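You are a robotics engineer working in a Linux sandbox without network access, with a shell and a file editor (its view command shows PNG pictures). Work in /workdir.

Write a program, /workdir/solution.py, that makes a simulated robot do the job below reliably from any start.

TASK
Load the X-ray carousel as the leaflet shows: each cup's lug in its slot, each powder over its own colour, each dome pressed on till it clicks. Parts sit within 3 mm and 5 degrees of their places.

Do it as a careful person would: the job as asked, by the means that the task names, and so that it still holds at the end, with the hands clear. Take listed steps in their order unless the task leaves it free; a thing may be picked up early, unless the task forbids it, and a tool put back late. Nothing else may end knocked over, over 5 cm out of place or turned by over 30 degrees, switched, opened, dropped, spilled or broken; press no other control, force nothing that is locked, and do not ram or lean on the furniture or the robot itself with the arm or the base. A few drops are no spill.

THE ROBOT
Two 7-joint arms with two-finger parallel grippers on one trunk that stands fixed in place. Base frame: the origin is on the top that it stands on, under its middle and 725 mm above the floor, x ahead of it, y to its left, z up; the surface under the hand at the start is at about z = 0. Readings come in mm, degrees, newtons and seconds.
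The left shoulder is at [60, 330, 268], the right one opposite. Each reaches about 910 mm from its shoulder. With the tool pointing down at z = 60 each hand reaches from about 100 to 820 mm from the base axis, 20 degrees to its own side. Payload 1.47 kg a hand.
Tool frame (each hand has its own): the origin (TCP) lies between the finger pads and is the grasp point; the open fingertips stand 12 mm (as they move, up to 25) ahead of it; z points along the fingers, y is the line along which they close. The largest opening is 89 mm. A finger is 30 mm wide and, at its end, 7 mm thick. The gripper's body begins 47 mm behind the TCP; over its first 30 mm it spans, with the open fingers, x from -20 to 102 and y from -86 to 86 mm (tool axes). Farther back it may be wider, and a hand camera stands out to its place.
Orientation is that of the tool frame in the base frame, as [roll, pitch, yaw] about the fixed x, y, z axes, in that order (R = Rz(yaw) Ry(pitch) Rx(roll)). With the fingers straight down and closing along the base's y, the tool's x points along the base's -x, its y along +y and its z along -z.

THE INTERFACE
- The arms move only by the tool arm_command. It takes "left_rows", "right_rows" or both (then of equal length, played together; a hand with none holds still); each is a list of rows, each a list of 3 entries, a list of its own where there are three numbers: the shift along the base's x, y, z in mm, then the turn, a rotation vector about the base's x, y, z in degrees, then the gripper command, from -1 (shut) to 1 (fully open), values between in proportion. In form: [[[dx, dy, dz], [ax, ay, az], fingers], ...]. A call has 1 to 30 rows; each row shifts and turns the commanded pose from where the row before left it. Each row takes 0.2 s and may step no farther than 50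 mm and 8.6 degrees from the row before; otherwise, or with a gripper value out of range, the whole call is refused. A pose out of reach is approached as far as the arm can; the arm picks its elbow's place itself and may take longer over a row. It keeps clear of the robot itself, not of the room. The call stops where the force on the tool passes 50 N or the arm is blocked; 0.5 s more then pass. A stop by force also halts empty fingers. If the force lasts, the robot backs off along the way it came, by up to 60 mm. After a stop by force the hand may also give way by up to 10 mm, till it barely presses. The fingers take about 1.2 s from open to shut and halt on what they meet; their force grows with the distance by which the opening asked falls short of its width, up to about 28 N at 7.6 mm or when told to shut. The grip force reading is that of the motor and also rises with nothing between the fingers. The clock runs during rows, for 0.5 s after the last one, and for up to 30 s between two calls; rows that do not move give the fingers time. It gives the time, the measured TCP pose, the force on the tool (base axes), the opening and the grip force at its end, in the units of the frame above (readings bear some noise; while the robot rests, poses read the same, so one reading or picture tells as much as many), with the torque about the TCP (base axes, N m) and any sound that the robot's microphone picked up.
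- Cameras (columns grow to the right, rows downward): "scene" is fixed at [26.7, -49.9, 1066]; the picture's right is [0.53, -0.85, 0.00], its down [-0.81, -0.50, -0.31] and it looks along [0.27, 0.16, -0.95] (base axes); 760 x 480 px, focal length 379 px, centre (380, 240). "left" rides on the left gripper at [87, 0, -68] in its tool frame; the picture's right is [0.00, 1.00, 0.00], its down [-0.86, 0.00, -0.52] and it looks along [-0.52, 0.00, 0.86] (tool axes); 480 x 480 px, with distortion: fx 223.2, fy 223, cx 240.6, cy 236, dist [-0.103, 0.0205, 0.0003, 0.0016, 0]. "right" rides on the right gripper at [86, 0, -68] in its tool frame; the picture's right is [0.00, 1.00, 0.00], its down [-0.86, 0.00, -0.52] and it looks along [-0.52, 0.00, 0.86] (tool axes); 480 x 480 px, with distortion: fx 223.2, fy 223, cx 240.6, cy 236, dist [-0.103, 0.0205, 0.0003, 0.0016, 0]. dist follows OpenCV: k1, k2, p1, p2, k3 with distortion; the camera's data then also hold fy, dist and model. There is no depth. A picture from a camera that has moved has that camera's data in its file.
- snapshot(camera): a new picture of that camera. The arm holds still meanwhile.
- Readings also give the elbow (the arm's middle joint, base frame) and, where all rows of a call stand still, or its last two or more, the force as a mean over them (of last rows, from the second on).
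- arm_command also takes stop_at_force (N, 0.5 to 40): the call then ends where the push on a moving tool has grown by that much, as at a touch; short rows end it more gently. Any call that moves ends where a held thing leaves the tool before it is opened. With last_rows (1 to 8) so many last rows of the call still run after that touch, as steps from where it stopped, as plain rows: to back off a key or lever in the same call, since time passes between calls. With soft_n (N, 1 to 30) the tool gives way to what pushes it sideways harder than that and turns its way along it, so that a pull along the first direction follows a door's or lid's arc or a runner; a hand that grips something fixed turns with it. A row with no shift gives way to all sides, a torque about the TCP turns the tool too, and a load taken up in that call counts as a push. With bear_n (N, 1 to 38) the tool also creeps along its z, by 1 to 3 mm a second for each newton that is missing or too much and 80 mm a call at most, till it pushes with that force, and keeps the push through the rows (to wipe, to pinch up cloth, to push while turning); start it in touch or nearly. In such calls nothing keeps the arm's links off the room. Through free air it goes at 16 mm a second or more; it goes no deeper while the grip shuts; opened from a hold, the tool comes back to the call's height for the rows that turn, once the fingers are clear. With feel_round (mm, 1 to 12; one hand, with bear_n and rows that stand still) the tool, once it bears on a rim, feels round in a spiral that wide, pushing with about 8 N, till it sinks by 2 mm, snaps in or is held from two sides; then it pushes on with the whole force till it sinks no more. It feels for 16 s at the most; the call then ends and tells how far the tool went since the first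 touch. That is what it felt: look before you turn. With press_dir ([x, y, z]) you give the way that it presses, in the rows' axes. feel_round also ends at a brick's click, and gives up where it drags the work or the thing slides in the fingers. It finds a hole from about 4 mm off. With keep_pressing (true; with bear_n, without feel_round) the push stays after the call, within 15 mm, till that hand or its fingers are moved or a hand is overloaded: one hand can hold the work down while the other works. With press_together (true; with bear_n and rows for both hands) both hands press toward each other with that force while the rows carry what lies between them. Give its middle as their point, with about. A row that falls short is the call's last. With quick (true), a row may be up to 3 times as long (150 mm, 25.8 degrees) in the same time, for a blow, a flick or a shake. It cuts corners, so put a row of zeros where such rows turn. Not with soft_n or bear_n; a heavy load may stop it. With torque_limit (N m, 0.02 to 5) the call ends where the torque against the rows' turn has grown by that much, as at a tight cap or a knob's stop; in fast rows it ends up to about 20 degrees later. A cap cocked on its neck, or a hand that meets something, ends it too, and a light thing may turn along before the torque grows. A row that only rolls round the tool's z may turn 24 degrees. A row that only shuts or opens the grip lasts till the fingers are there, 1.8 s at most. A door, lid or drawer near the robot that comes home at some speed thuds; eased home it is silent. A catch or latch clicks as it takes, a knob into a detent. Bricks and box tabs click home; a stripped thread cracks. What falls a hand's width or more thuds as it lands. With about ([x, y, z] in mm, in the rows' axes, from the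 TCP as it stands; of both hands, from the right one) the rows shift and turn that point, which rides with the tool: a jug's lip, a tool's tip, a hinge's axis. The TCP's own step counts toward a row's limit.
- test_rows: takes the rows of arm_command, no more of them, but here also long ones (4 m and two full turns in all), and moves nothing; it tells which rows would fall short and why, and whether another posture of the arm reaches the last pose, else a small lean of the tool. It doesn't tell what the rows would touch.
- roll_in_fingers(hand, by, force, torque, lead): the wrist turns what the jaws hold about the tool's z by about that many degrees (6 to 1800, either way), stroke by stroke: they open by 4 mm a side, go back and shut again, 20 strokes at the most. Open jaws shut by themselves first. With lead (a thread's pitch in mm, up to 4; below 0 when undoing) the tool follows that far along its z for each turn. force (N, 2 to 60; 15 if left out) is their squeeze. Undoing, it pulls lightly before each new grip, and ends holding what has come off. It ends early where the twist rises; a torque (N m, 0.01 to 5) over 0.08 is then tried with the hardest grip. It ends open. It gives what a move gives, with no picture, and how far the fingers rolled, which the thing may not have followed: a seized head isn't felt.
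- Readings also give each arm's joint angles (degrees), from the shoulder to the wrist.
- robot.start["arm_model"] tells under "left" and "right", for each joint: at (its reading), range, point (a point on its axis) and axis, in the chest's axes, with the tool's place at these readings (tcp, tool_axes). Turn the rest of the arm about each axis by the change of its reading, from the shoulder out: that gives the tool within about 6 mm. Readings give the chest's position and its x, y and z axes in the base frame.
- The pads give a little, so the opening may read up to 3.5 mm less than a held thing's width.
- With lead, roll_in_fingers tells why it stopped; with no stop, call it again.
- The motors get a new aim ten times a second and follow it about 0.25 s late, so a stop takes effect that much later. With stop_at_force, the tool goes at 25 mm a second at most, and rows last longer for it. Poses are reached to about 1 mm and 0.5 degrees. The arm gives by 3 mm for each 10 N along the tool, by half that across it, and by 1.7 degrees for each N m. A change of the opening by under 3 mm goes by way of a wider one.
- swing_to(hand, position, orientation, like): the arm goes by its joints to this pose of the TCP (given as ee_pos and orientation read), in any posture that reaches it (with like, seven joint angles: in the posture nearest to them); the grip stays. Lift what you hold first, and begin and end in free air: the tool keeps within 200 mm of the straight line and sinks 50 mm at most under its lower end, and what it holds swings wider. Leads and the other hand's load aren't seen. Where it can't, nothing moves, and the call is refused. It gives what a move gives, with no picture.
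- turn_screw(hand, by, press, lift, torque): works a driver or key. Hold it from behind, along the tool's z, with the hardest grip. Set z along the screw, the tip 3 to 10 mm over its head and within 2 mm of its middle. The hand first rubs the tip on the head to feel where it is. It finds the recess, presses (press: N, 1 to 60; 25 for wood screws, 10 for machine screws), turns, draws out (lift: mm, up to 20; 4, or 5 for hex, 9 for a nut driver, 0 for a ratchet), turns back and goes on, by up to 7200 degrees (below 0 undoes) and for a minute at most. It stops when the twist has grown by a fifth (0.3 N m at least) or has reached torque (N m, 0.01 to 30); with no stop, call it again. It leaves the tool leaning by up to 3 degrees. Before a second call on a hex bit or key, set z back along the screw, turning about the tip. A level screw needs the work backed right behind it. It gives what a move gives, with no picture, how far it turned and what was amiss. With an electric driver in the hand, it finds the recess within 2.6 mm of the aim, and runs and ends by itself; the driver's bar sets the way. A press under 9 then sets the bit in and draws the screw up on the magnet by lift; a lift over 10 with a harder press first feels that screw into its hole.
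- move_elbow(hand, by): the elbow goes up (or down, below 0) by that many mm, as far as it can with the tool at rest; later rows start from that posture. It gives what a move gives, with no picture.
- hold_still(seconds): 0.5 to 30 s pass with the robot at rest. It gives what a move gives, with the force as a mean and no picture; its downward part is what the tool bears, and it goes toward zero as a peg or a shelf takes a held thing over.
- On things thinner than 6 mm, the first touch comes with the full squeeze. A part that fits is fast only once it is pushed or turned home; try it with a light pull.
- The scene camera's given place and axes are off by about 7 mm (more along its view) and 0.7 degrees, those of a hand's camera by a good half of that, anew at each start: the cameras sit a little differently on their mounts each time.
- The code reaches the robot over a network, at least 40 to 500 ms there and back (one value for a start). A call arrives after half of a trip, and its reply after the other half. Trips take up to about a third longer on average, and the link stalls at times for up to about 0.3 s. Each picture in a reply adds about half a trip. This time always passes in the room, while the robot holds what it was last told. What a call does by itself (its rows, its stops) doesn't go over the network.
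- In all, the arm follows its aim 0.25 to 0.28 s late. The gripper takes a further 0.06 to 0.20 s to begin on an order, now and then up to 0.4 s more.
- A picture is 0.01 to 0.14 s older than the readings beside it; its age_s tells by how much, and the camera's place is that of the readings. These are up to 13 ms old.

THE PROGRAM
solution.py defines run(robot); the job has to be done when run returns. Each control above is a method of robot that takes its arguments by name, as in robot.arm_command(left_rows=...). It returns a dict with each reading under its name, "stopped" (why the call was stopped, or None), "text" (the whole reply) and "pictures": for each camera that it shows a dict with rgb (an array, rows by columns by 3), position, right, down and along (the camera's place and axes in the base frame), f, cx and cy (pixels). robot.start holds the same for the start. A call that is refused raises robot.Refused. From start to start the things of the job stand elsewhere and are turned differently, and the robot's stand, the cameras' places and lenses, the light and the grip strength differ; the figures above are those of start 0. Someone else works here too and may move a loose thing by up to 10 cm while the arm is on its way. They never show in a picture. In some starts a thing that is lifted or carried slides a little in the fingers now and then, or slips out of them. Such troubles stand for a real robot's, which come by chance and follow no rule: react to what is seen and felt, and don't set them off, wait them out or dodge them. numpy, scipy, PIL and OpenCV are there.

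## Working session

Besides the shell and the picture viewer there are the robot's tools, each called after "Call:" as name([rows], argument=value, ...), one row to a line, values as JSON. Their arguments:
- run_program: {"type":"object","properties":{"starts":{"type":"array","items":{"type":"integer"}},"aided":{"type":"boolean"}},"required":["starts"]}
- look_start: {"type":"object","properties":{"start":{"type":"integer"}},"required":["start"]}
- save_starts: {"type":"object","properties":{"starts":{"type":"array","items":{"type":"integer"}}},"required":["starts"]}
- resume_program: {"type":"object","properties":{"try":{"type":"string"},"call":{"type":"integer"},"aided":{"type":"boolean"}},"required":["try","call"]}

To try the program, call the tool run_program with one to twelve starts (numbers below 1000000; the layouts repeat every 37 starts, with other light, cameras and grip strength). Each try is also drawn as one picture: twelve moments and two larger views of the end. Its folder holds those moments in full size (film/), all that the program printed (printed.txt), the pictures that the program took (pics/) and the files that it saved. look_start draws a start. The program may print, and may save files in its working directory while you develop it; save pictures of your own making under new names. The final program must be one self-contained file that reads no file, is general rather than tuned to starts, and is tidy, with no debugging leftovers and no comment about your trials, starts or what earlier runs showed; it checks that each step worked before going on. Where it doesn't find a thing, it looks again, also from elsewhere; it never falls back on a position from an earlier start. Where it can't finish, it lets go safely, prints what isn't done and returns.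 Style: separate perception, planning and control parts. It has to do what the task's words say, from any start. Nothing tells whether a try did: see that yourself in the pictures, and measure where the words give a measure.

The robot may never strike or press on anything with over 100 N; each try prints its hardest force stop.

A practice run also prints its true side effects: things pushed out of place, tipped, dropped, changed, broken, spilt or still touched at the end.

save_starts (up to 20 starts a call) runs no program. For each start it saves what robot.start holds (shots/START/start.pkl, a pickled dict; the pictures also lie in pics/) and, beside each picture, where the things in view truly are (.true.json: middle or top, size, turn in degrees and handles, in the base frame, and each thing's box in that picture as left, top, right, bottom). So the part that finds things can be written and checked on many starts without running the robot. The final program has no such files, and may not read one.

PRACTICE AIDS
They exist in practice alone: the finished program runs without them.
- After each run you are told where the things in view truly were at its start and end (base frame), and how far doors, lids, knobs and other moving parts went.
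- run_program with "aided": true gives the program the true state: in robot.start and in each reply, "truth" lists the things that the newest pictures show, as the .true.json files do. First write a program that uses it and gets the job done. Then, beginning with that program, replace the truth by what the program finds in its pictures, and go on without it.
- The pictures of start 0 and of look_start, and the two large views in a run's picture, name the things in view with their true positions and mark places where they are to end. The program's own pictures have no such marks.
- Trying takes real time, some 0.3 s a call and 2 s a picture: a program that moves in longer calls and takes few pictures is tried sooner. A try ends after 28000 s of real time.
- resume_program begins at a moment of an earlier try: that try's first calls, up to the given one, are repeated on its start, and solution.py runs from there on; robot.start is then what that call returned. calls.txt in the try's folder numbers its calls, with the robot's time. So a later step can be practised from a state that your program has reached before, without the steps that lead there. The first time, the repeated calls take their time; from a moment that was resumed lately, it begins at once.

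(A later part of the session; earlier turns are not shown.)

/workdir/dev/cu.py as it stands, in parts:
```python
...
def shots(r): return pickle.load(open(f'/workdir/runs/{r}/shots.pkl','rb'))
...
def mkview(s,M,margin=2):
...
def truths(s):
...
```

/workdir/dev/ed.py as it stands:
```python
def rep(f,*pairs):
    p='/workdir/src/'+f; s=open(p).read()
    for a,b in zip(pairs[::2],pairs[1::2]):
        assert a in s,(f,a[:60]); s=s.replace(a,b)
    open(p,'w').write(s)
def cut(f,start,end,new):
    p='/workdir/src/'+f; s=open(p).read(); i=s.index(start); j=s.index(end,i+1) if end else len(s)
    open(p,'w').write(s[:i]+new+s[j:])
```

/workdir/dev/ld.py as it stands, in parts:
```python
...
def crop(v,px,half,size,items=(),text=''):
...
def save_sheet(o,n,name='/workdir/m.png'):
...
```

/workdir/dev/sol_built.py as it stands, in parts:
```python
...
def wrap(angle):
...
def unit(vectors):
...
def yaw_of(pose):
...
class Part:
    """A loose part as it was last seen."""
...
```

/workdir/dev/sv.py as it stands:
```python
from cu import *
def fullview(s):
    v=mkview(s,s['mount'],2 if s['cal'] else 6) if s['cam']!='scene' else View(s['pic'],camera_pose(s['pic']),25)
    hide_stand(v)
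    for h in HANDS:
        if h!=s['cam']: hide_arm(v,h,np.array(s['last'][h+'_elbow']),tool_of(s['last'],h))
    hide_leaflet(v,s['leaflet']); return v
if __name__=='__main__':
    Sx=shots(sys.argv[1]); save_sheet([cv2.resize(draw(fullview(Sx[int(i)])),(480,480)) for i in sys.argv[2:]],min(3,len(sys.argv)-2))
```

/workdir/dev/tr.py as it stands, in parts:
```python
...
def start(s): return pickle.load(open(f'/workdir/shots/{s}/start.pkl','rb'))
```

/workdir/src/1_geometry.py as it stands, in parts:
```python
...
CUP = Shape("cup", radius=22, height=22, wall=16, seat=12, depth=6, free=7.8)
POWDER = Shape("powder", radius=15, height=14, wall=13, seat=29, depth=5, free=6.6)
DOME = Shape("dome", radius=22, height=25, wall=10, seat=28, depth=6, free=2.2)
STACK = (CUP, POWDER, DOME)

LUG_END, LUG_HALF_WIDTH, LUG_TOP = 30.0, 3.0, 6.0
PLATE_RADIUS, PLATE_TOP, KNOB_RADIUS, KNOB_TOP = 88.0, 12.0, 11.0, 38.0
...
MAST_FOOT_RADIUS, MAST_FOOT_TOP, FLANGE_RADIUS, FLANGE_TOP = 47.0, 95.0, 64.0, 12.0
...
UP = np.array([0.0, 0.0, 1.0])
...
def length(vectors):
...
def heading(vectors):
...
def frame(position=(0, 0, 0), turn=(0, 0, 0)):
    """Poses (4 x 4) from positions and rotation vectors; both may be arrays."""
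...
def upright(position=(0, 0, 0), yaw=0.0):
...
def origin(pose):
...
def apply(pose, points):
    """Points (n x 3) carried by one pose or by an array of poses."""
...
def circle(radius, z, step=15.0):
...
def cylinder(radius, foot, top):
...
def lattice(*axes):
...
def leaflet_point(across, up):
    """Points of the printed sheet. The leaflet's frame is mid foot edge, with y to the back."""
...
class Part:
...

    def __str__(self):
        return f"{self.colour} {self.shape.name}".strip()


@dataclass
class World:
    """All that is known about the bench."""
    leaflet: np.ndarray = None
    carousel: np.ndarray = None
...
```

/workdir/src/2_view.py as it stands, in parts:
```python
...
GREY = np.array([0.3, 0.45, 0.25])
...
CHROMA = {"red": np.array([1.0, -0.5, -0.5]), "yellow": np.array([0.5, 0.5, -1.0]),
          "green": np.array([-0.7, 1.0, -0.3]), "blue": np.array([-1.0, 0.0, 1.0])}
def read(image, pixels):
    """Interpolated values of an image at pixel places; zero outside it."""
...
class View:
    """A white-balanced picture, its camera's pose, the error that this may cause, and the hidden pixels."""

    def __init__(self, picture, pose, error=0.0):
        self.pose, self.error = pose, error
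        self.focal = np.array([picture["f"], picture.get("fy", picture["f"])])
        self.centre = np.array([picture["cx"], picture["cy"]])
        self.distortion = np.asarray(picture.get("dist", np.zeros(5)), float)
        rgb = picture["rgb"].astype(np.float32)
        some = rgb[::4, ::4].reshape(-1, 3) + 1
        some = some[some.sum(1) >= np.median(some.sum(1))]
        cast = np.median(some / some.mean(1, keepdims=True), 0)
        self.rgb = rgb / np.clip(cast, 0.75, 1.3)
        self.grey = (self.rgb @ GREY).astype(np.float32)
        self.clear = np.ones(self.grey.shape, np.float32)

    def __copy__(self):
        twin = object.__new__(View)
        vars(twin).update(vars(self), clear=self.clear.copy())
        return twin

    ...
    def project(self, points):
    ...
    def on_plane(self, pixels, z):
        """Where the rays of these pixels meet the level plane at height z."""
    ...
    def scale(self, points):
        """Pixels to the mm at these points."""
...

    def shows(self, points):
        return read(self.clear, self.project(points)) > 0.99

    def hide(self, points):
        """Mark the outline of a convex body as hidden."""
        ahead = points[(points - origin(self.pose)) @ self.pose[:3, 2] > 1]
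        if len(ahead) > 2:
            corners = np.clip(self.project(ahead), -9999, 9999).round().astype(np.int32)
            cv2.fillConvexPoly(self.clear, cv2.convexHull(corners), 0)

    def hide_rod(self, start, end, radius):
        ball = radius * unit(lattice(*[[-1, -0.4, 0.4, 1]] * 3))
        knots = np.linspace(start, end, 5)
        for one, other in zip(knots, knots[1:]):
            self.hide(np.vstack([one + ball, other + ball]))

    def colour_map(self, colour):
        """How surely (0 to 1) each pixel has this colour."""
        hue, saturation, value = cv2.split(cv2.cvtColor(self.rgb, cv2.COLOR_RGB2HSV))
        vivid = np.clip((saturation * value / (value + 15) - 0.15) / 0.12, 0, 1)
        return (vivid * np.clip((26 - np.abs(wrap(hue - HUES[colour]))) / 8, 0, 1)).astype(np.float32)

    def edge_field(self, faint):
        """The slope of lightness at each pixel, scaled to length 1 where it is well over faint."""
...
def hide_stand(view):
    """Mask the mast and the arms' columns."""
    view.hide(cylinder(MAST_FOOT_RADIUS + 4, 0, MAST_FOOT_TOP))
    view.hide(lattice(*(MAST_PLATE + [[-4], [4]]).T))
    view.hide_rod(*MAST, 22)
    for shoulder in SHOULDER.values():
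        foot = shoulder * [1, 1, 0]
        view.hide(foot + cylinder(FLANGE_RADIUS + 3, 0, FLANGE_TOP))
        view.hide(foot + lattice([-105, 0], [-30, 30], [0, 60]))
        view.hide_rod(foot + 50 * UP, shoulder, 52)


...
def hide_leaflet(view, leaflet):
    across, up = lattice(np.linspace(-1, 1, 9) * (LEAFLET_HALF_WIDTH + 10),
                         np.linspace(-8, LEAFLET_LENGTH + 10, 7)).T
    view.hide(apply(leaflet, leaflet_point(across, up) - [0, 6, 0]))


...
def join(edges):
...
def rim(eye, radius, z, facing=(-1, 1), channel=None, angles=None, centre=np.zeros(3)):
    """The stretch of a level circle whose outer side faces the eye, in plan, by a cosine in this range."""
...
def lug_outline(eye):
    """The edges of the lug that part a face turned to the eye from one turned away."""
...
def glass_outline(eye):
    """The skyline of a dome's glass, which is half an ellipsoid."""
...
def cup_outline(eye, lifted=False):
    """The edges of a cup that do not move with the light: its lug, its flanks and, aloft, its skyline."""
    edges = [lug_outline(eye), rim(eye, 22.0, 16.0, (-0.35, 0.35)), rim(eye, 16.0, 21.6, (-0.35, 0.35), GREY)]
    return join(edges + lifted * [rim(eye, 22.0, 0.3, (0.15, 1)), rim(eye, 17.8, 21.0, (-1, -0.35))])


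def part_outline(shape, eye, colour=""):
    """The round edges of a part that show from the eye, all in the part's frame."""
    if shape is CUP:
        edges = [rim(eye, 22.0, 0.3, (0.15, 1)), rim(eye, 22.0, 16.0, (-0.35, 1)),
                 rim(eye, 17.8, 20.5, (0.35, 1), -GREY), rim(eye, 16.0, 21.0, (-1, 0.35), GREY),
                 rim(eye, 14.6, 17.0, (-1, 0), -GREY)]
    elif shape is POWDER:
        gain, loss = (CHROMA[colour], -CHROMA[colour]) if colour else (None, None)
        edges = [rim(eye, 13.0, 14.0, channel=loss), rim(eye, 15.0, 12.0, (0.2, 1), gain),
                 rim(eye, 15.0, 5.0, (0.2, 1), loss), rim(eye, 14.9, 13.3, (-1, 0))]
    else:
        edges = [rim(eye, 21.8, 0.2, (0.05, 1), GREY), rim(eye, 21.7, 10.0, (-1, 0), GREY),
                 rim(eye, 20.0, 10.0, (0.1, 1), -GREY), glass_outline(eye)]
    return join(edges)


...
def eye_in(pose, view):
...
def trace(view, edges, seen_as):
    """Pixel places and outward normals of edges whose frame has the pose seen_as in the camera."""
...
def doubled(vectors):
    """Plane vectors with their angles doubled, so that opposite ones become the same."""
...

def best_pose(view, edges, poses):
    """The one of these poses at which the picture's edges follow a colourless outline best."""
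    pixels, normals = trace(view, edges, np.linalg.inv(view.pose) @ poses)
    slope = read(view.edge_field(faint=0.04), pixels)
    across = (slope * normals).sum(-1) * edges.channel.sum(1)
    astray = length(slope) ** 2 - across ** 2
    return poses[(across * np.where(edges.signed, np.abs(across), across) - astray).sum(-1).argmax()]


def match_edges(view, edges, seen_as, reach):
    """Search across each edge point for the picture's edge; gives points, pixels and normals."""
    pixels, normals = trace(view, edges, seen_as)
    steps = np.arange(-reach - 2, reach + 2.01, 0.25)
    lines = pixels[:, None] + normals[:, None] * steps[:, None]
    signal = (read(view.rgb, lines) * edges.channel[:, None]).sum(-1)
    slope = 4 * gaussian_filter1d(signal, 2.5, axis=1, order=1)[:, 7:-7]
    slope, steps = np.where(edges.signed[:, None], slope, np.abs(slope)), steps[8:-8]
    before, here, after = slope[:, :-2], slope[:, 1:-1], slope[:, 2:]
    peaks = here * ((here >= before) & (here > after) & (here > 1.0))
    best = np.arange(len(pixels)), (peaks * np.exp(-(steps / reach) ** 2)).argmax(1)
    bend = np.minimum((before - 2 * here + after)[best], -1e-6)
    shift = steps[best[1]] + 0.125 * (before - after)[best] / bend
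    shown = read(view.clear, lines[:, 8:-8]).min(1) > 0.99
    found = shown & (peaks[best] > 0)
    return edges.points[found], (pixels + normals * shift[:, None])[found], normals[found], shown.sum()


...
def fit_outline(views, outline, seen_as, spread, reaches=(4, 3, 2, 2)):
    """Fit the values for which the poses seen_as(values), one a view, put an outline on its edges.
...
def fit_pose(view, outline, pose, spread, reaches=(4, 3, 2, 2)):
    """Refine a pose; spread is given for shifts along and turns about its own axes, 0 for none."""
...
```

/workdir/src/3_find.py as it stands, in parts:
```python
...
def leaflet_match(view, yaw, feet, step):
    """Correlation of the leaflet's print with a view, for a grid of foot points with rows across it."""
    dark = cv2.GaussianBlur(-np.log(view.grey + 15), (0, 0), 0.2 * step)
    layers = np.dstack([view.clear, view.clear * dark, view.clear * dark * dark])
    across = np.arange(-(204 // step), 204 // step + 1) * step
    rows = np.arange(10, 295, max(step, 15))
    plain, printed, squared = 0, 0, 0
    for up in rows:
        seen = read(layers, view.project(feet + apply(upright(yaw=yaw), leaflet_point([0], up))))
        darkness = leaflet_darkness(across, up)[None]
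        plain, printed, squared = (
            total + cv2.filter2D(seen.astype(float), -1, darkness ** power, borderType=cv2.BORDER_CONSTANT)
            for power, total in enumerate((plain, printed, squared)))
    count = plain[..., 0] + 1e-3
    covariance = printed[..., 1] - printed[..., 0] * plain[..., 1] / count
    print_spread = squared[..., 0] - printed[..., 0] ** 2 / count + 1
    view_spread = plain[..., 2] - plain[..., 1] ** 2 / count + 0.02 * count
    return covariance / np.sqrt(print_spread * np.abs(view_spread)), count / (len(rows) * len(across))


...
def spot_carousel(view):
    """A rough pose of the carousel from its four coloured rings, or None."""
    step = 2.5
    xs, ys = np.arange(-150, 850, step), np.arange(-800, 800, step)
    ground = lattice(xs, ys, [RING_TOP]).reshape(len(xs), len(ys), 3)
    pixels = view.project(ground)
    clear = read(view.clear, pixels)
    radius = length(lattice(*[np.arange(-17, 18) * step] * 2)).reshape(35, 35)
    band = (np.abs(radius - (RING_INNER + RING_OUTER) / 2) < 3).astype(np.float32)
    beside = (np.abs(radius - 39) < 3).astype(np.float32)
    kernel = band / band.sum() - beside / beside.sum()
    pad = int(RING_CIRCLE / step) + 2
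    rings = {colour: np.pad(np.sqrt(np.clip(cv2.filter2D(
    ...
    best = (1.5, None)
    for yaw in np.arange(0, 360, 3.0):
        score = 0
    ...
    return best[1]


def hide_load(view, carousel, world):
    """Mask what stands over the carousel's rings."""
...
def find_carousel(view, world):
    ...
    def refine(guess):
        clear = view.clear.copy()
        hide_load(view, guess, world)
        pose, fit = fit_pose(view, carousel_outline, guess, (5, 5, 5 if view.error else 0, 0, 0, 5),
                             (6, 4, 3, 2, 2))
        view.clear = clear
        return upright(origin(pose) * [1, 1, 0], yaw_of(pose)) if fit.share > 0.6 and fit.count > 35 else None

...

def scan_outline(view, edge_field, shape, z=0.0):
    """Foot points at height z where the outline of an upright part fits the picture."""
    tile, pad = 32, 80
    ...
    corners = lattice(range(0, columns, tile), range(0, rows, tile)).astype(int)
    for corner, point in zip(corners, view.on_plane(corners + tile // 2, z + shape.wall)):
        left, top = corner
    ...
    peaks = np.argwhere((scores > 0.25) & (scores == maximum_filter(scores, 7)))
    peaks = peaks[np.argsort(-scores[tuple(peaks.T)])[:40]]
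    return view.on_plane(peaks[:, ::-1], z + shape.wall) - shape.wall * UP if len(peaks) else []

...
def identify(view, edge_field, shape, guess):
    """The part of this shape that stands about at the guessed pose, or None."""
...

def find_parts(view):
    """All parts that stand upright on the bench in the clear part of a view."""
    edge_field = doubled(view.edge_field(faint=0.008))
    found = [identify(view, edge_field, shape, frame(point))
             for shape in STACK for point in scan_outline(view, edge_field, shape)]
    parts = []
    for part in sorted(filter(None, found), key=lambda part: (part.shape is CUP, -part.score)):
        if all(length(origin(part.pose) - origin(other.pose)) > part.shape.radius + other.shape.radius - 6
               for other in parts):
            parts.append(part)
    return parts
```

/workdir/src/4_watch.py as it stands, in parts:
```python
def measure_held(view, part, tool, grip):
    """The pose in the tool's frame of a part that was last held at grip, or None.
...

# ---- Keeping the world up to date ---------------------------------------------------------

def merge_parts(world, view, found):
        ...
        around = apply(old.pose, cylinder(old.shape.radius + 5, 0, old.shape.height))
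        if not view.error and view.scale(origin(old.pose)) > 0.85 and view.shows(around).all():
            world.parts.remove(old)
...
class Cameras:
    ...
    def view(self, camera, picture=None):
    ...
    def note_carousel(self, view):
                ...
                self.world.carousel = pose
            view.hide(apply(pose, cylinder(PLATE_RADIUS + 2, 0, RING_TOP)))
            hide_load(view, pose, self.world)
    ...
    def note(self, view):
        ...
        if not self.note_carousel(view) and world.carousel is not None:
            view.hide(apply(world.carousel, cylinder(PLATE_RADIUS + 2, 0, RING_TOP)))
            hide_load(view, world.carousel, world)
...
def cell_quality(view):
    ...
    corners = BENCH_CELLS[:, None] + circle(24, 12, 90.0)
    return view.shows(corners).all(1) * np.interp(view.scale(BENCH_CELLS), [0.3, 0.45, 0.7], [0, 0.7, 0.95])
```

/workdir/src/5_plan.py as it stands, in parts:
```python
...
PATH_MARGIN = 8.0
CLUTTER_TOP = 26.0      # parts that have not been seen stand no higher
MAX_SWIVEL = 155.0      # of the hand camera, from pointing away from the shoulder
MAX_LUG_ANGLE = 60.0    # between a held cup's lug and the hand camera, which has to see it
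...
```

View /workdir/m.png

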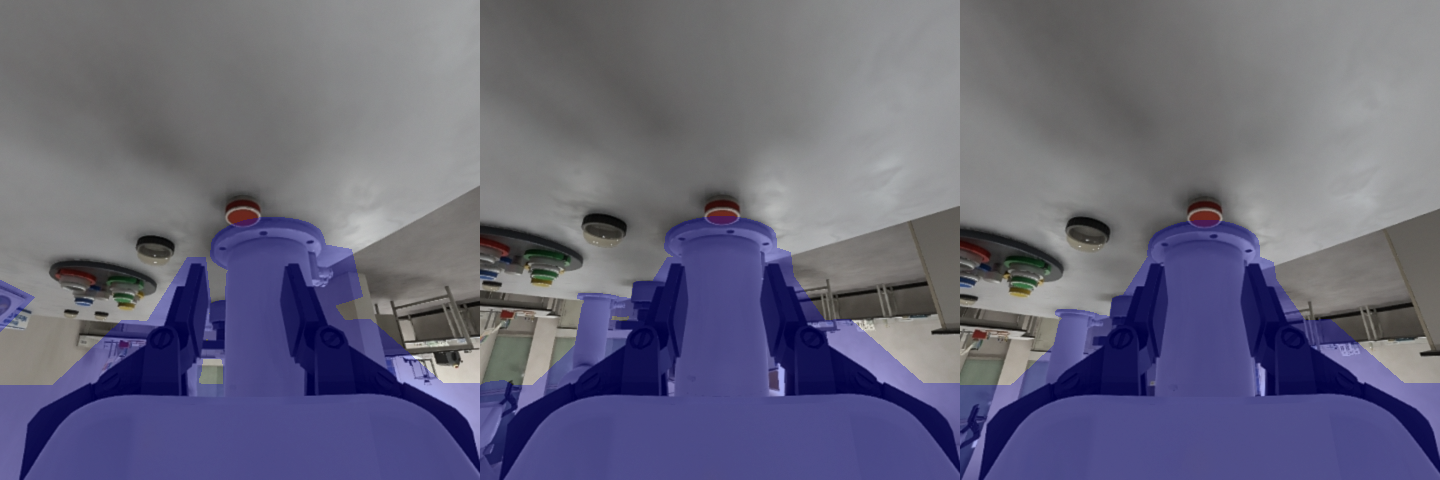

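```bash
cd /workdir && cat > solution.py <<'E'
import numpy as np
np.set_printoptions(suppress=True, precision=1)
def run(robot):
    h='right'; c=np.array(robot.start[h+'_ee_pos']); rng=np.random.default_rng(1)
    def go(d,n,tail=0,**k):
        nonlocal c
        r=robot.arm_command(right_rows=[[(np.array(d)/n).tolist(),[0,0,0],0.3]]*n+[[[0,0,0],[0,0,0],0.3]]*tail,**k); c=c+d
        return str((np.array(r[h+'_ee_pos'])-c).round(1).tolist()).replace(' ','')
    go(np.array([380,-250,120.])-c,14)
    for i in range(7):
        o=go(np.array([380,-250,110.])+rng.uniform(-90,90,3)*[1,1,0]-c,7,1)
        o+=' w'+go([0,0,0],1)+go([0,0,0],1)
        o+=' down'+go([0,0,-28],6,0,stop_at_force=5)+' w'+go([0,0,0],1)+' slow'+go([0,0,-9],8,0,stop_at_force=5)
        o+=' +.5x'+go([.5,0,0],1)+go([.5,0,0],1)+' -.5x'+go([-.5,0,0],1)+go([-.5,0,0],1)
        print(o)
    r=robot.hold_still(seconds=0.5); print({k:v for k,v in r.items() if k!='pictures' and not k.startswith('left')})
E
```

```text
(no output)
```

Call:
run_program(starts=[3], aided=true)

```text
start 3: the program ran to its end; ended at 110 s after 72 calls; force stops 0; side effects: none; picture: runs/013_start3/film.png
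truly, at the start (base frame, mm): sample carousel middle [269.0, -117.0, 19.0], turned -91.0 degrees; sample cup middle [124.0, 19.0, 11.0], turned -93.0 degrees; blue powder sample middle [388.0, -346.0, 7.0], turned 64.0 degrees; sample cup middle [94.0, 111.0, 11.0], turned 107.0 degrees; red powder sample middle [118.0, -400.0, 7.0], turned -21.0 degrees; sample cup middle [225.0, 61.0, 11.0], turned 118.0 degrees; green powder sample middle [299.0, -401.0, 7.0], turned 122.0 degrees; sample cup middle [375.0, 176.0, 11.0], turned 37.0 degrees; yellow powder sample middle [268.0, -546.0, 7.0], turned 17.0 degrees; sample dome middle [455.0, 346.0, 12.0], turned 107.0 degrees; sample dome middle [353.0, 322.0, 12.0], turned 170.0 degrees; sample dome middle [187.0, -293.0, 12.0], turned -101.0 degrees; sample dome middle [467.0, -183.0, 12.0], turned 180.0 degrees; leaflet middle [628.0, -31.0, 133.0], turned -87.0 degrees; box of nitrile gloves middle [700.0, 380.0, 33.0], turned -86.0 degrees
truly, at the end (base frame, mm): sample carousel middle [269.0, -117.0, 19.0], turned -91.0 degrees; sample cup middle [124.0, 19.0, 11.0], turned -93.0 degrees; blue powder sample middle [388.0, -346.0, 7.0], turned 64.0 degrees; sample cup middle [94.0, 111.0, 11.0], turned 107.0 degrees; sample cup middle [225.0, 61.0, 11.0], turned 118.0 degrees; green powder sample middle [299.0, -401.0, 7.0], turned 122.0 degrees; sample cup middle [375.0, 176.0, 11.0], turned 37.0 degrees; sample dome middle [455.0, 346.0, 12.0], turned 107.0 degrees; sample dome middle [353.0, 322.0, 12.0], turned 170.0 degrees; sample dome middle [187.0, -293.0, 12.0], turned -101.0 degrees; sample dome middle [467.0, -183.0, 12.0], turned 180.0 degrees; leaflet middle [628.0, -31.0, 133.0], turned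 -87.0 degrees; box of nitrile gloves middle [700.0, 380.0, 33.0], turned -86.0 degrees
0], 'right_force': [-0.7, -0.2, 0.4], 'right_mean force': [0.07, -0.09, -0.12], 'right_wrist_torque': [-0.02, -0.01, 0.02], 'right_finger_gap': 57.9, 'right_grasp_force': 0.0, 'right_joint angles': [60.6, -39.3, -61.3, 164.7, -48.1, 48.3, -137.5], 'right_elbow': [18.1, -491.5, 511.6], 'chest position': [0.1, -0.0, 268.0], 'chest axes': [[1.0, 0.0, 0.0], [0.0, 1.0, 0.0], [0.0, 0.0, 1.0]], 'truth': [{'name': 'sample carousel', 'centre': [269.0, -117.0, 19.0], 'size': [176.0, 176.0, 38.0], 'yaw': -91.0, 'tilt': 0, 'foot_top_z': [0.0, 38.0]}, {'name': 'sample cup', 'centre': [124.0, 19.0, 11.0], 'size': [52.0, 44.0, 22.0], 'yaw': -93.0, 'tilt': 0, 'foot_top_z': [0.0, 22.0]}, {'name': 'blue powder sample', 'centre': [388.0, -346.0, 7.0], 'size': [30.0, 30.0, 14.0], 'yaw': 64.0, 'tilt': 0, 'foot_top_z': [0.0, 14.0]}, {'name': 'sample cup', 'centre': [94.0, 111.0, 11.0], 'size': [52.0, 44.0, 22.0], 'yaw': 107.0, 'tilt': 0, 'foot_top_z': [0.0, 22.0]}, {'name': 'red powder sample', 'centre': [118.0, -400.0, 7.0], 'size': [30.0, 30.0, 14.0], 'yaw': -21.0, 'tilt': 0, 'foot_top_z': [0.0, 14.0]}, {'name': 'sample cup', 'centre': [225.0, 61.0, 11.0], 'size': [52.0, 44.0, 22.0], 'yaw': 118.0, 'tilt': 0, 'foot_top_z': [0.0, 22.0]}, {'name': 'green powder sample', 'centre': [299.0, -401.0, 7.0], 'size': [30.0, 30.0, 14.0], 'yaw': 122.0, 'tilt': 0, 'foot_top_z': [0.0, 14.0]}, {'name': 'sample cup', 'centre': [375.0, 176.0, 11.0], 'size': [52.0, 44.0, 22.0], 'yaw': 37.0, 'tilt': 0, 'foot_top_z': [0.0, 22.0]}, {'name': 'yellow powder sample', 'centre': [268.0, -546.0, 7.0], 'size': [30.0, 30.0, 14.0], 'yaw': 17.0, 'tilt': 0, 'foot_top_z': [0.0, 14.0]}, {'name': 'sample dome', 'centre': [455.0, 346.0, 12.0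], 'size': [44.0, 44.0, 24.0], 'yaw': 107.0, 'tilt': 0, 'foot_top_z': [0.0, 25.0]}, {'name': 'sample dome', 'centre': [353.0, 322.0, 12.0], 'size': [44.0, 44.0, 24.0], 'yaw': 170.0, 'tilt': 0, 'foot_top_z': [0.0, 25.0]}, {'name': 'sample dome', 'centre': [187.0, -293.0, 12.0], 'size': [44.0, 44.0, 24.0], 'yaw': -101.0, 'tilt': 0, 'foot_top_z': [0.0, 25.0]}, {'name': 'sample dome', 'centre': [467.0, -183.0, 12.0], 'size': [44.0, 44.0, 24.0], 'yaw': 180.0, 'tilt': 0, 'foot_top_z': [0.0, 25.0]}, {'name': 'leaflet', 'centre': [628.0, -31.0, 133.0], 'size': [420.0, 193.0, 265.0], 'yaw': -87.0, 'tilt': 0, 'foot_top_z': [0.0, 265.0]}, {'name': 'box of nitrile gloves', 'centre': [700.0, 380.0, 33.0], 'size': [215.0, 122.0, 66.0], 'yaw': -86.0, 'tilt': 0, 'foot_top_z': [0.0, 66.0]}]}
```

```bash
cd /workdir && head -7 runs/013_start3/printed.txt | sed 's/0\././g'
```

```text
[1.1,.4,.7] w[1.1,.3,.7][1.1,.3,.7] down[.4,-.2,.1] w[.4,.2,.3] slow[.4,.1,.7] +.5x[1.5,-.4,.6][1.0,-.3,.7] -.5x[1.5,-.3,.7][.7,.5,.8]
[1.0,.3,.1] w[.9,.5,.1][.9,.5,.1] down[-.3,-.4,.3] w[-.1,-.5,.4] slow[1.7,-.6,.7] +.5x[1.0,-.7,.6][.6,-.7,.6] -.5x[.7,.5,.4][.0,-.5,.3]
[.6,.4,-.1] w[.7,.3,-.1][.7,.3,-.1] down[.3,-.2,.1] w[.3,-.2,.2] slow[.5,.2,.5] +.5x[.1,.2,.6][.8,-.8,.2] -.5x[.4,-1.0,.5][.3,.0,.7]
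[1.5,.4,.1] w[1.1,.1,.0][1.1,.1,.0] down[.6,.2,-.3] w[.5,.2,-.1] slow[-.1,.5,.7] +.5x[.4,1.2,.9][-.2,1.1,.9] -.5x[.3,1.1,.9][.8,1.1,.9]
[.6,-1.1,.7] w[.5,-1.1,.7][.5,-1.1,.7] down[1.5,.3,.6] w[1.6,.5,.9] slow[.0,.1,1.2] +.5x[.4,.5,1.4][-.2,.6,1.4] -.5x[.3,.6,1.4][.2,.1,1.0]
[.3,.1,1.5] w[-.0,.4,.9][-.0,.4,1.0] down[.5,.8,.4] w[.7,.8,.7] slow[.8,.6,.9] +.5x[.4,.7,1.0][1.0,.9,1.1] -.5x[1.5,.9,1.1][.9,.4,1.2]
[.9,.7,.7] w[1.0,.6,.6][1.0,.6,.7] down[.2,-.0,.6] w[.3,-.0,.8] slow[1.5,.5,.5] +.5x[1.1,.5,.6][.6,.5,.6] -.5x[1.1,.5,.6][.6,.1,1.4]
```

```bash
cd /workdir && cp -r src src_v1 && cd dev && cat > x.py <<'E'
from ed import *
# ---------- geometry
rep('1_geometry.py','''STACK = (CUP, POWDER, DOME)
''','''STACK = (CUP, POWDER, DOME)
CLUTTER_TOP = 26.0      # no part on the bench stands higher
''','''    def __str__(self):
        return f"{self.colour} {self.shape.name}".strip()
''','''    def __str__(self):
        return f"{self.colour} {self.shape.name}".strip()

    @property
    def standing(self):
        """Whether it stands on the bench, rather than lies on something."""
        return origin(self.pose)[2] < 0.5
''')
rep('5_plan.py','''CLUTTER_TOP = 26.0      # parts that have not been seen stand no higher
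''','')
# ---------- masks
rep('2_view.py','''"""A white-balanced picture, its camera's pose, the error that this may cause, and the hidden pixels."""''',
'''"""A white-balanced picture with its camera's pose and the error that this pose may cause.

    Two masks tell which pixels may show a loose part (clear) and which may show its foot (bench).
    """''',
'''        self.clear = np.ones(self.grey.shape, np.float32)
''','''        self.clear, self.bench = np.ones((2, *self.grey.shape), np.float32)
''','clear=self.clear.copy())','clear=self.clear.copy(), bench=self.bench.copy())')
cut('2_view.py','    def shows(self, points):','    def hide_rod','''    def shows(self, points):
        return read(self.clear, self.project(points)) > 0.99

    def shows_bench(self, points):
        return read(self.bench, self.project(points)) > 0.99

    def blot(self, points, *masks):
        ahead = points[(points - origin(self.pose)) @ self.pose[:3, 2] > 1]
        for mask in masks * (len(ahead) > 2):
            corners = np.clip(self.project(ahead), -9999, 9999).round().astype(np.int32)
            cv2.fillConvexPoly(mask, cv2.convexHull(corners), 0)

    def hide(self, points):
        """Mask a convex body."""
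        self.blot(points, self.clear, self.bench)

    def hide_standing(self, points):
        """Mask a convex body before whose foot a part may stand."""
        self.blot(points, self.bench)
        if points[:, 2].max() > CLUTTER_TOP:
            self.hide(np.maximum(points, [-np.inf, -np.inf, CLUTTER_TOP]))

''')
rep('2_view.py','view.hide(cylinder(MAST_FOOT_RADIUS','view.hide_standing(cylinder(MAST_FOOT_RADIUS',
'''        view.hide(foot + cylinder(FLANGE_RADIUS + 3, 0, FLANGE_TOP))
        view.hide(foot + lattice([-105, 0], [-30, 30], [0, 60]))
        view.hide_rod(foot + 50 * UP, shoulder, 52)''','''        view.hide_standing(foot + cylinder(FLANGE_RADIUS + 3, 0, FLANGE_TOP))
        view.hide_standing(foot + cylinder(50, 0, 80))
        view.hide(foot + lattice([-105, 0], [-30, 30], [0, 60]))
        view.hide_rod(foot + 80 * UP, shoulder, 52)''',
'view.hide(apply(leaflet, leaflet_point(across, up) - [0, 6, 0]))','view.hide_standing(apply(leaflet, leaflet_point(across, up) - [0, 6, 0]))')
cut('2_view.py','def best_pose','def match_edges','''def pose_scores(view, edges, poses):
    """How well (up to 1) the picture's edges follow a colourless outline at each of these poses."""
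    def scores(some):
        pixels, normals = trace(view, edges, np.linalg.inv(view.pose) @ some)
        slope = read(edge_field, pixels)
        across = (slope * normals).sum(-1) * edges.channel.sum(1)
        astray = length(slope) ** 2 - across ** 2
        return (across * np.where(edges.signed, np.abs(across), across) - astray).mean(-1)

    edge_field = view.edge_field(faint=0.04)
    return np.concatenate([scores(poses[first:first + 2000]) for first in range(0, len(poses), 2000)])


def best_pose(view, edges, poses):
    return poses[pose_scores(view, edges, poses).argmax()]


''')
rep('3_find.py','np.dstack([view.clear, view.clear * dark, view.clear * dark * dark])','np.dstack([view.bench, view.bench * dark, view.bench * dark * dark])',
'clear = read(view.clear, pixels)\n    radius','clear = read(view.bench, pixels)\n    radius',
'''        clear = view.clear.copy()
        hide_load(view, guess, world)
        pose, fit = fit_pose(view, carousel_outline, guess, (5, 5, 5 if view.error else 0, 0, 0, 5),
                             (6, 4, 3, 2, 2))
        view.clear = clear
''','''        masked = copy(view)
        hide_load(masked, guess, world)
        pose, fit = fit_pose(masked, carousel_outline, guess, (5, 5, 5 if view.error else 0, 0, 0, 5),
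                             (6, 4, 3, 2, 2))
''','''    peaks = peaks[np.argsort(-scores[tuple(peaks.T)])[:40]]
    return view.on_plane(peaks[:, ::-1], z + shape.wall) - shape.wall * UP if len(peaks) else []''',
'''    if not len(peaks):
        return []
    feet = view.on_plane(peaks[np.argsort(-scores[tuple(peaks.T)]), ::-1], shape.wall) - shape.wall * UP
    return feet[view.shows_bench(feet[:, None] + circle(shape.radius, 0)).mean(1) > 0.7][:40]''',
'''def scan_outline(view, edge_field, shape, z=0.0):
    """Foot points at height z where the outline of an upright part fits the picture."""''','''def scan_outline(view, edge_field, shape):
    """Places on the bench where the outline of an upright part fits the picture."""''','tile // 2, z + shape.wall)','tile // 2, shape.wall)')
cut('3_find.py','def find_parts(view):',None,'''def find_parts(view):
    """All parts that stand upright on the bench in the clear part of a view."""
    def distinct(part, other):
        middles = np.array([origin(one.pose) + one.shape.height / 2 * UP for one in (part, other)])
        room = part.shape.radius + other.shape.radius
        return length(middles[0] - middles[1]) > room - 6 \\
            and length(np.diff(view.project(middles), axis=0))[0] > 0.55 * room * view.scale(middles[0])

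    edge_field = doubled(view.edge_field(faint=0.008))
    found = [identify(view, edge_field, shape, frame(point))
             for shape in STACK for point in scan_outline(view, edge_field, shape)]
    parts = []
    for part in sorted(filter(None, found), key=lambda part: (part.shape is CUP, -part.score)):
        if all(distinct(part, other) for other in parts):
            parts.append(part)
    return parts


''')
rep('4_watch.py','view.shows(around).all()','view.shows_bench(around).all()','return view.shows(corners).all(1)','return view.shows_bench(corners).all(1)',
'view.hide(apply(pose, cylinder(PLATE','view.hide_standing(apply(pose, cylinder(PLATE','view.hide(apply(world.carousel, cylinder(PLATE','view.hide_standing(apply(world.carousel, cylinder(PLATE')
cut('4_watch.py','def measure_held','# ---- Keeping the world','''def measure_held(view, part, pose, way, slides):
    """The pose of a gripped part that may have slid along this way and turned about its own axis, or None."""
    def moved(values):
        return frame(np.multiply.outer(values[..., 0], way)) @ pose @ upright(yaw=values[..., 1])

    def outline(eye):
        return cup_outline(eye, lifted=True) if part.shape is CUP else part_outline(part.shape, eye, part.colour)

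    eye, to_camera = eye_in(pose, view), np.linalg.inv(view.pose)
    lug_shows = part.shape is CUP and abs(heading(eye)) < 80
    moves = lattice(slides, np.arange(-24, 25, 1.5) if lug_shows else [0])
    edges = join([part_outline(part.shape, eye)] + 2 * lug_shows * [lug_outline(eye)])
    start = moves[pose_scores(view, edges, moved(moves)).argmax()]
    fit = fit_outline([view], outline, lambda values: [to_camera @ moved(start + values)],
                      (1.0, 3.0 if lug_shows else 0.01), (2, 2))
    return moved(start + fit.values) if fit.share > 0.3 else None, fit.share


''')
E
python3 x.py && cat > h2.py <<'E'
from sv import *
SH={s.name:s for s in STACK}
import collections
R=collections.defaultdict(list)
def pieces(sh,eye,col):
    if sh is CUP: return dict(foot=rim(eye,22,.3,(.15,1)),flank=rim(eye,22,16,(-.35,.35)),inner=rim(eye,16,21.6,(-.35,.35),GREY),sky=rim(eye,17.8,21,(-1,-.35)),lug=lug_outline(eye))
    if sh is POWDER:
        g=CHROMA[col]; return dict(topn=rim(eye,13,14,(.4,1),-g),tops=rim(eye,13,14,(-.4,.4),-g),topf=rim(eye,13,14,(-1,-.4),-g),up=rim(eye,15,12,(.2,1),g),lo=rim(eye,15,5,(.2,1),-g),side=rim(eye,14.9,13.3,(-.4,0)),far=rim(eye,14.9,13.3,(-1,-.5)))
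    return dict(foot=rim(eye,21.8,.2,(.05,1),GREY),far=rim(eye,21.7,10,(-1,0),GREY),inn=rim(eye,20,10,(.1,1),-GREY),glass=glass_outline(eye))
for r in sys.argv[1:]:
  Sx=shots(r); R.clear()
  for i,s in enumerate(Sx):
    if s['tag'][-1]=='pick' and Sx[i+1]['tag'][-1]=='check_load' and 'seat' in Sx[i+1]['tag']:
        n=Sx[i+1]; sh=SH[n['held'][0]]; col=n['held'][1]; v=mkview(s,s['mount']); P=v.tool@n['grip']; A=np.linalg.inv(v.pose)@P
        for k,E in pieces(sh,eye_in(P,v),col).items():
            p,px,nr,_=match_edges(v,E,A,2.5)
            if len(p): R[sh.name,k].append(np.median(((px-v.pixels(apply(A,p)))*nr).sum(1))/v.scale(origin(P)))
  print(r,' '.join(f'{k[0][0]}.{k[1]} {np.median(x):.2f}' for k,x in R.items()))
E
python3 h2.py 011_start13 012_start3 012_start40 012_start5 012_start20
```

```text
011_start13 c.foot 0.10 c.inner -0.14 c.sky -0.38 c.lug -0.24 p.topn 0.04 p.topf -0.25 p.up -0.07 p.lo -0.70 p.far -0.89 d.foot 0.04 d.far -0.71 d.inn -0.15 d.glass -0.09
012_start3 c.foot 0.02 c.inner -0.13 c.sky -1.01 c.lug -0.21 p.topn -0.02 p.tops -0.24 p.topf -0.23 p.up -0.06 p.lo -0.72 p.far -0.94 d.foot 0.01 d.far -0.51 d.inn -0.20 d.glass 0.24
012_start40 c.foot 0.22 c.inner -0.04 c.sky -0.36 c.lug -0.23 p.topn 0.04 p.topf -0.29 p.up -0.05 p.lo -0.67 p.far -0.83 d.foot 0.06 d.far -0.54 d.inn -0.12 d.glass 0.28
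012_start5 c.foot 0.08 c.inner 0.04 c.sky -0.42 c.lug -0.22 p.topn 0.02 p.topf -0.26 p.up -0.09 p.lo -0.73 p.far -0.79 p.tops -0.05 d.foot 0.03 d.far -0.73 d.inn -0.14 d.glass 0.15
012_start20 c.foot 0.22 c.inner -0.16 c.sky -0.51 c.lug -0.19 p.topn 0.09 p.topf -0.25 p.up -0.22 p.lo -0.75 p.far -0.60 p.tops 0.05 d.foot 0.08 d.far -0.66 d.inn -0.17 d.glass 0.68
```

```bash
cd /workdir/dev && cat > x.py <<'E'
from ed import *
rep('2_view.py','rim(eye, 17.8, 21.0, (-1, -0.35))','rim(eye, 17.5, 20.8, (-1, -0.35))','rim(eye, 13.0, 14.0, channel=loss)','rim(eye, 12.85, 14.0, channel=loss)',
'rim(eye, 15.0, 5.0, (0.2, 1), loss), rim(eye, 14.9, 13.3, (-1, 0))','rim(eye, 15.0, 6.0, (0.2, 1), loss), rim(eye, 14.7, 12.6, (-1, 0))','rim(eye, 21.7, 10.0, (-1, 0), GREY)','rim(eye, 21.6, 9.4, (-1, 0), GREY)')
E
python3 x.py; cat > h3.py <<'E'
from sv import *
SH={s.name:s for s in STACK}
import collections
R=collections.defaultdict(list)
def err(s,P,T,sh):
    mid=apply(P,np.array([[4*(sh is CUP),0,sh.height/2-.3*(sh is DOME)]]))[0]; t=min(truths(s),key=lambda t:length(t['centre']-mid))
    return np.r_[(mid-t['centre'])@T[:3,:3],wrap(yaw_of(P)-t['yaw'])*(sh is CUP)]
for r in sys.argv[1:]:
  Sx=shots(r)
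  for i,s in enumerate(Sx):
    if s['tag'][-1]=='pick' and Sx[i+1]['tag'][-1]=='check_load':
        n=Sx[i+1]; sh=SH[n['held'][0]]; col=n['held'][1]; v=fullview(s); g=n['grip'].copy(); g[1,3]=0; P=v.tool@frame([3,0,0])@g; part=Part(sh,P,col)
        Q,a=measure_held(v,part,P,unit(v.tool[:3,0]*[1,1,0]),np.arange(-12,12.1,.5))
        if Q is None: print(r,i,'none',a); continue
        e0=err(s,Q,v.tool,sh); w=fullview(n); P=w.tool@np.linalg.inv(v.tool)@Q
        Q,b=measure_held(w,part,P,-UP,np.arange(-3,9,.5))
        if Q is None: print(r,i,'none2',b); continue
        e1=err(n,Q,w.tool,sh); R[sh.name].append([*e0,a,*e1,b])
        if abs(e0[:3]).max()>1.1 or abs(e1[:3]).max()>1.2 or abs(e1[3])>2 or abs(P[2,3]-Q[2,3])>.6: print(r,i,sh.name,e0,f'{a:.2f}',e1,f'{b:.2f} slide {P[2,3]-Q[2,3]:.1f}')
for k,x in R.items(): print(k,len(x),np.median(x,0),np.std(x,0),np.min(x,0)[[4,9]])
E
python3 h3.py 011_start13 012_start3 012_start40 012_start5 012_start20
```

```text
011_start13 36 powder [ 1.4  -0.5  -0.01  0.  ] 1.00 [ 0.54  0.41 -0.38  0.  ] 1.00 slide 0.0
012_start3 19 cup [-1.3   0.88  1.41 -2.04] 0.93 [-0.66  0.67  0.87 -1.19] 0.86 slide 0.1
012_start3 170 dome [-1.28 -0.1   2.26  0.  ] 0.65 [-1.24  0.25  1.57  0.  ] 0.57 slide -0.7
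012_start40 12 cup [-0.14  0.2   0.01 -0.14] 0.84 [-0.59  0.52  0.84  0.02] 0.81 slide 0.7
012_start40 25 cup [-0.82 -0.06  1.23 -0.56] 0.97 [-1.1   0.2   1.41 -0.79] 0.83 slide 0.1
012_start40 72 cup [ 0.02  0.65 -0.02 -0.64] 0.91 [-0.18 -0.18  0.21 -0.27] 0.73 slide 2.8
012_start40 88 cup [-0.28  0.66 -0.   -0.4 ] 0.88 [-0.17  0.11  0.92 -0.51] 0.79 slide 2.9
012_start40 114 powder [ 0.43 -0.11  0.   -0.  ] 0.96 [ 0.27  0.04 -0.12 -0.  ] 0.92 slide 3.6
012_start40 119 dome [-0.04  0.3  -0.21 -0.  ] 0.96 [ 0.54 -0.31 -1.02  0.  ] 0.47 slide -1.4
012_start5 8 cup [ 0.2   0.3   0.02 -0.84] 0.75 [-0.19  0.16  1.04 -1.59] 0.64 slide 1.0
012_start5 23 cup [-1.04 -0.14  1.31 -1.01] 0.88 [-0.96  0.14  1.16 -0.95] 0.76 slide -0.0
012_start5 29 powder [ 1.13  0.5  -0.    0.  ] 1.00 [ 1.09 -0.05 -0.33  0.  ] 0.98 slide -0.0
012_start5 58 dome [ 0.43 -0.4  -0.21 -0.  ] 0.55 [ 0.52  0.13 -1.71 -0.  ] 0.49 slide -1.4
012_start20 20 cup [ 1.11 -0.27 -0.41  0.31] 0.84 [  1.04   0.74  -0.04 -12.96] 0.54 slide 0.6
012_start20 25 powder [1.42 0.05 0.01 0.  ] 0.98 [1.36 0.36 0.22 0.  ] 0.96 slide 3.1
012_start20 29 powder [ 0.34  0.18  0.01 -0.  ] 0.90 [ 1.52 -0.41 -0.82 -0.  ] 0.84 slide -0.1
012_start20 33 powder [ 1.48  0.54 -0.   -0.  ] 0.84 [ 0.45  0.22  0.17 -0.  ] 0.93 slide -0.1
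012_start20 37 powder [ 0.05  0.11  0.96 -0.  ] 0.95 [ 0.04  0.2   1.25 -0.  ] 1.00 slide -0.0
012_start20 57 dome [ 0.23  0.36 -0.2  -0.  ] 0.80 [ 1.14  0.37 -1.38 -0.  ] 0.53 slide -1.2
012_start20 64 dome [ 0.66 -0.17 -0.45 -0.  ] 0.78 [ 0.61 -0.63 -0.6  -0.  ] 0.73 slide -0.9
cup 37 [-0.11  0.16 -0.   -0.53  0.86 -0.17  0.11  0.21 -0.68  0.77] [0.49 0.34 0.37 0.53 0.08 0.5  0.32 0.49 2.03 0.08] [0.66 0.54]
powder 18 [ 0.84  0.07  0.    0.    0.98  0.55 -0.01  0.    0.    0.98] [0.39 0.26 0.22 0.   0.04 0.51 0.28 0.46 0.   0.04] [0.84 0.84]
dome 18 [ 0.34 -0.17 -0.2   0.    0.8   0.34  0.04  0.13  0.    0.69] [0.44 0.32 0.61 0.   0.1  0.49 0.36 0.76 0.   0.09] [0.55 0.47]
```

```bash
cd /workdir/dev && cat > h4.py <<'E'
from sv import *
SH={s.name:s for s in STACK}
o=[]
for r,i in [('012_start20',20),('012_start5',8),('012_start5',58),('012_start40',119)]:
    Sx=shots(r); n=Sx[i+1]; sh=SH[n['held'][0]]
    for q in (Sx[i],n):
        v=fullview(q); P=v.tool@n['grip']; eye=eye_in(P,v)
        E=cup_outline(eye,True) if sh is CUP else part_outline(sh,eye,'')
        o.append(crop(v,v.project(apply(P,np.array([[0,0,6.]])))[0],60,330,[(apply(P,E.points[::2]),(0,0,255))],f'{i}'))
save_sheet(o,4)
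E
python3 h4.py
```

```text
(no output)
```

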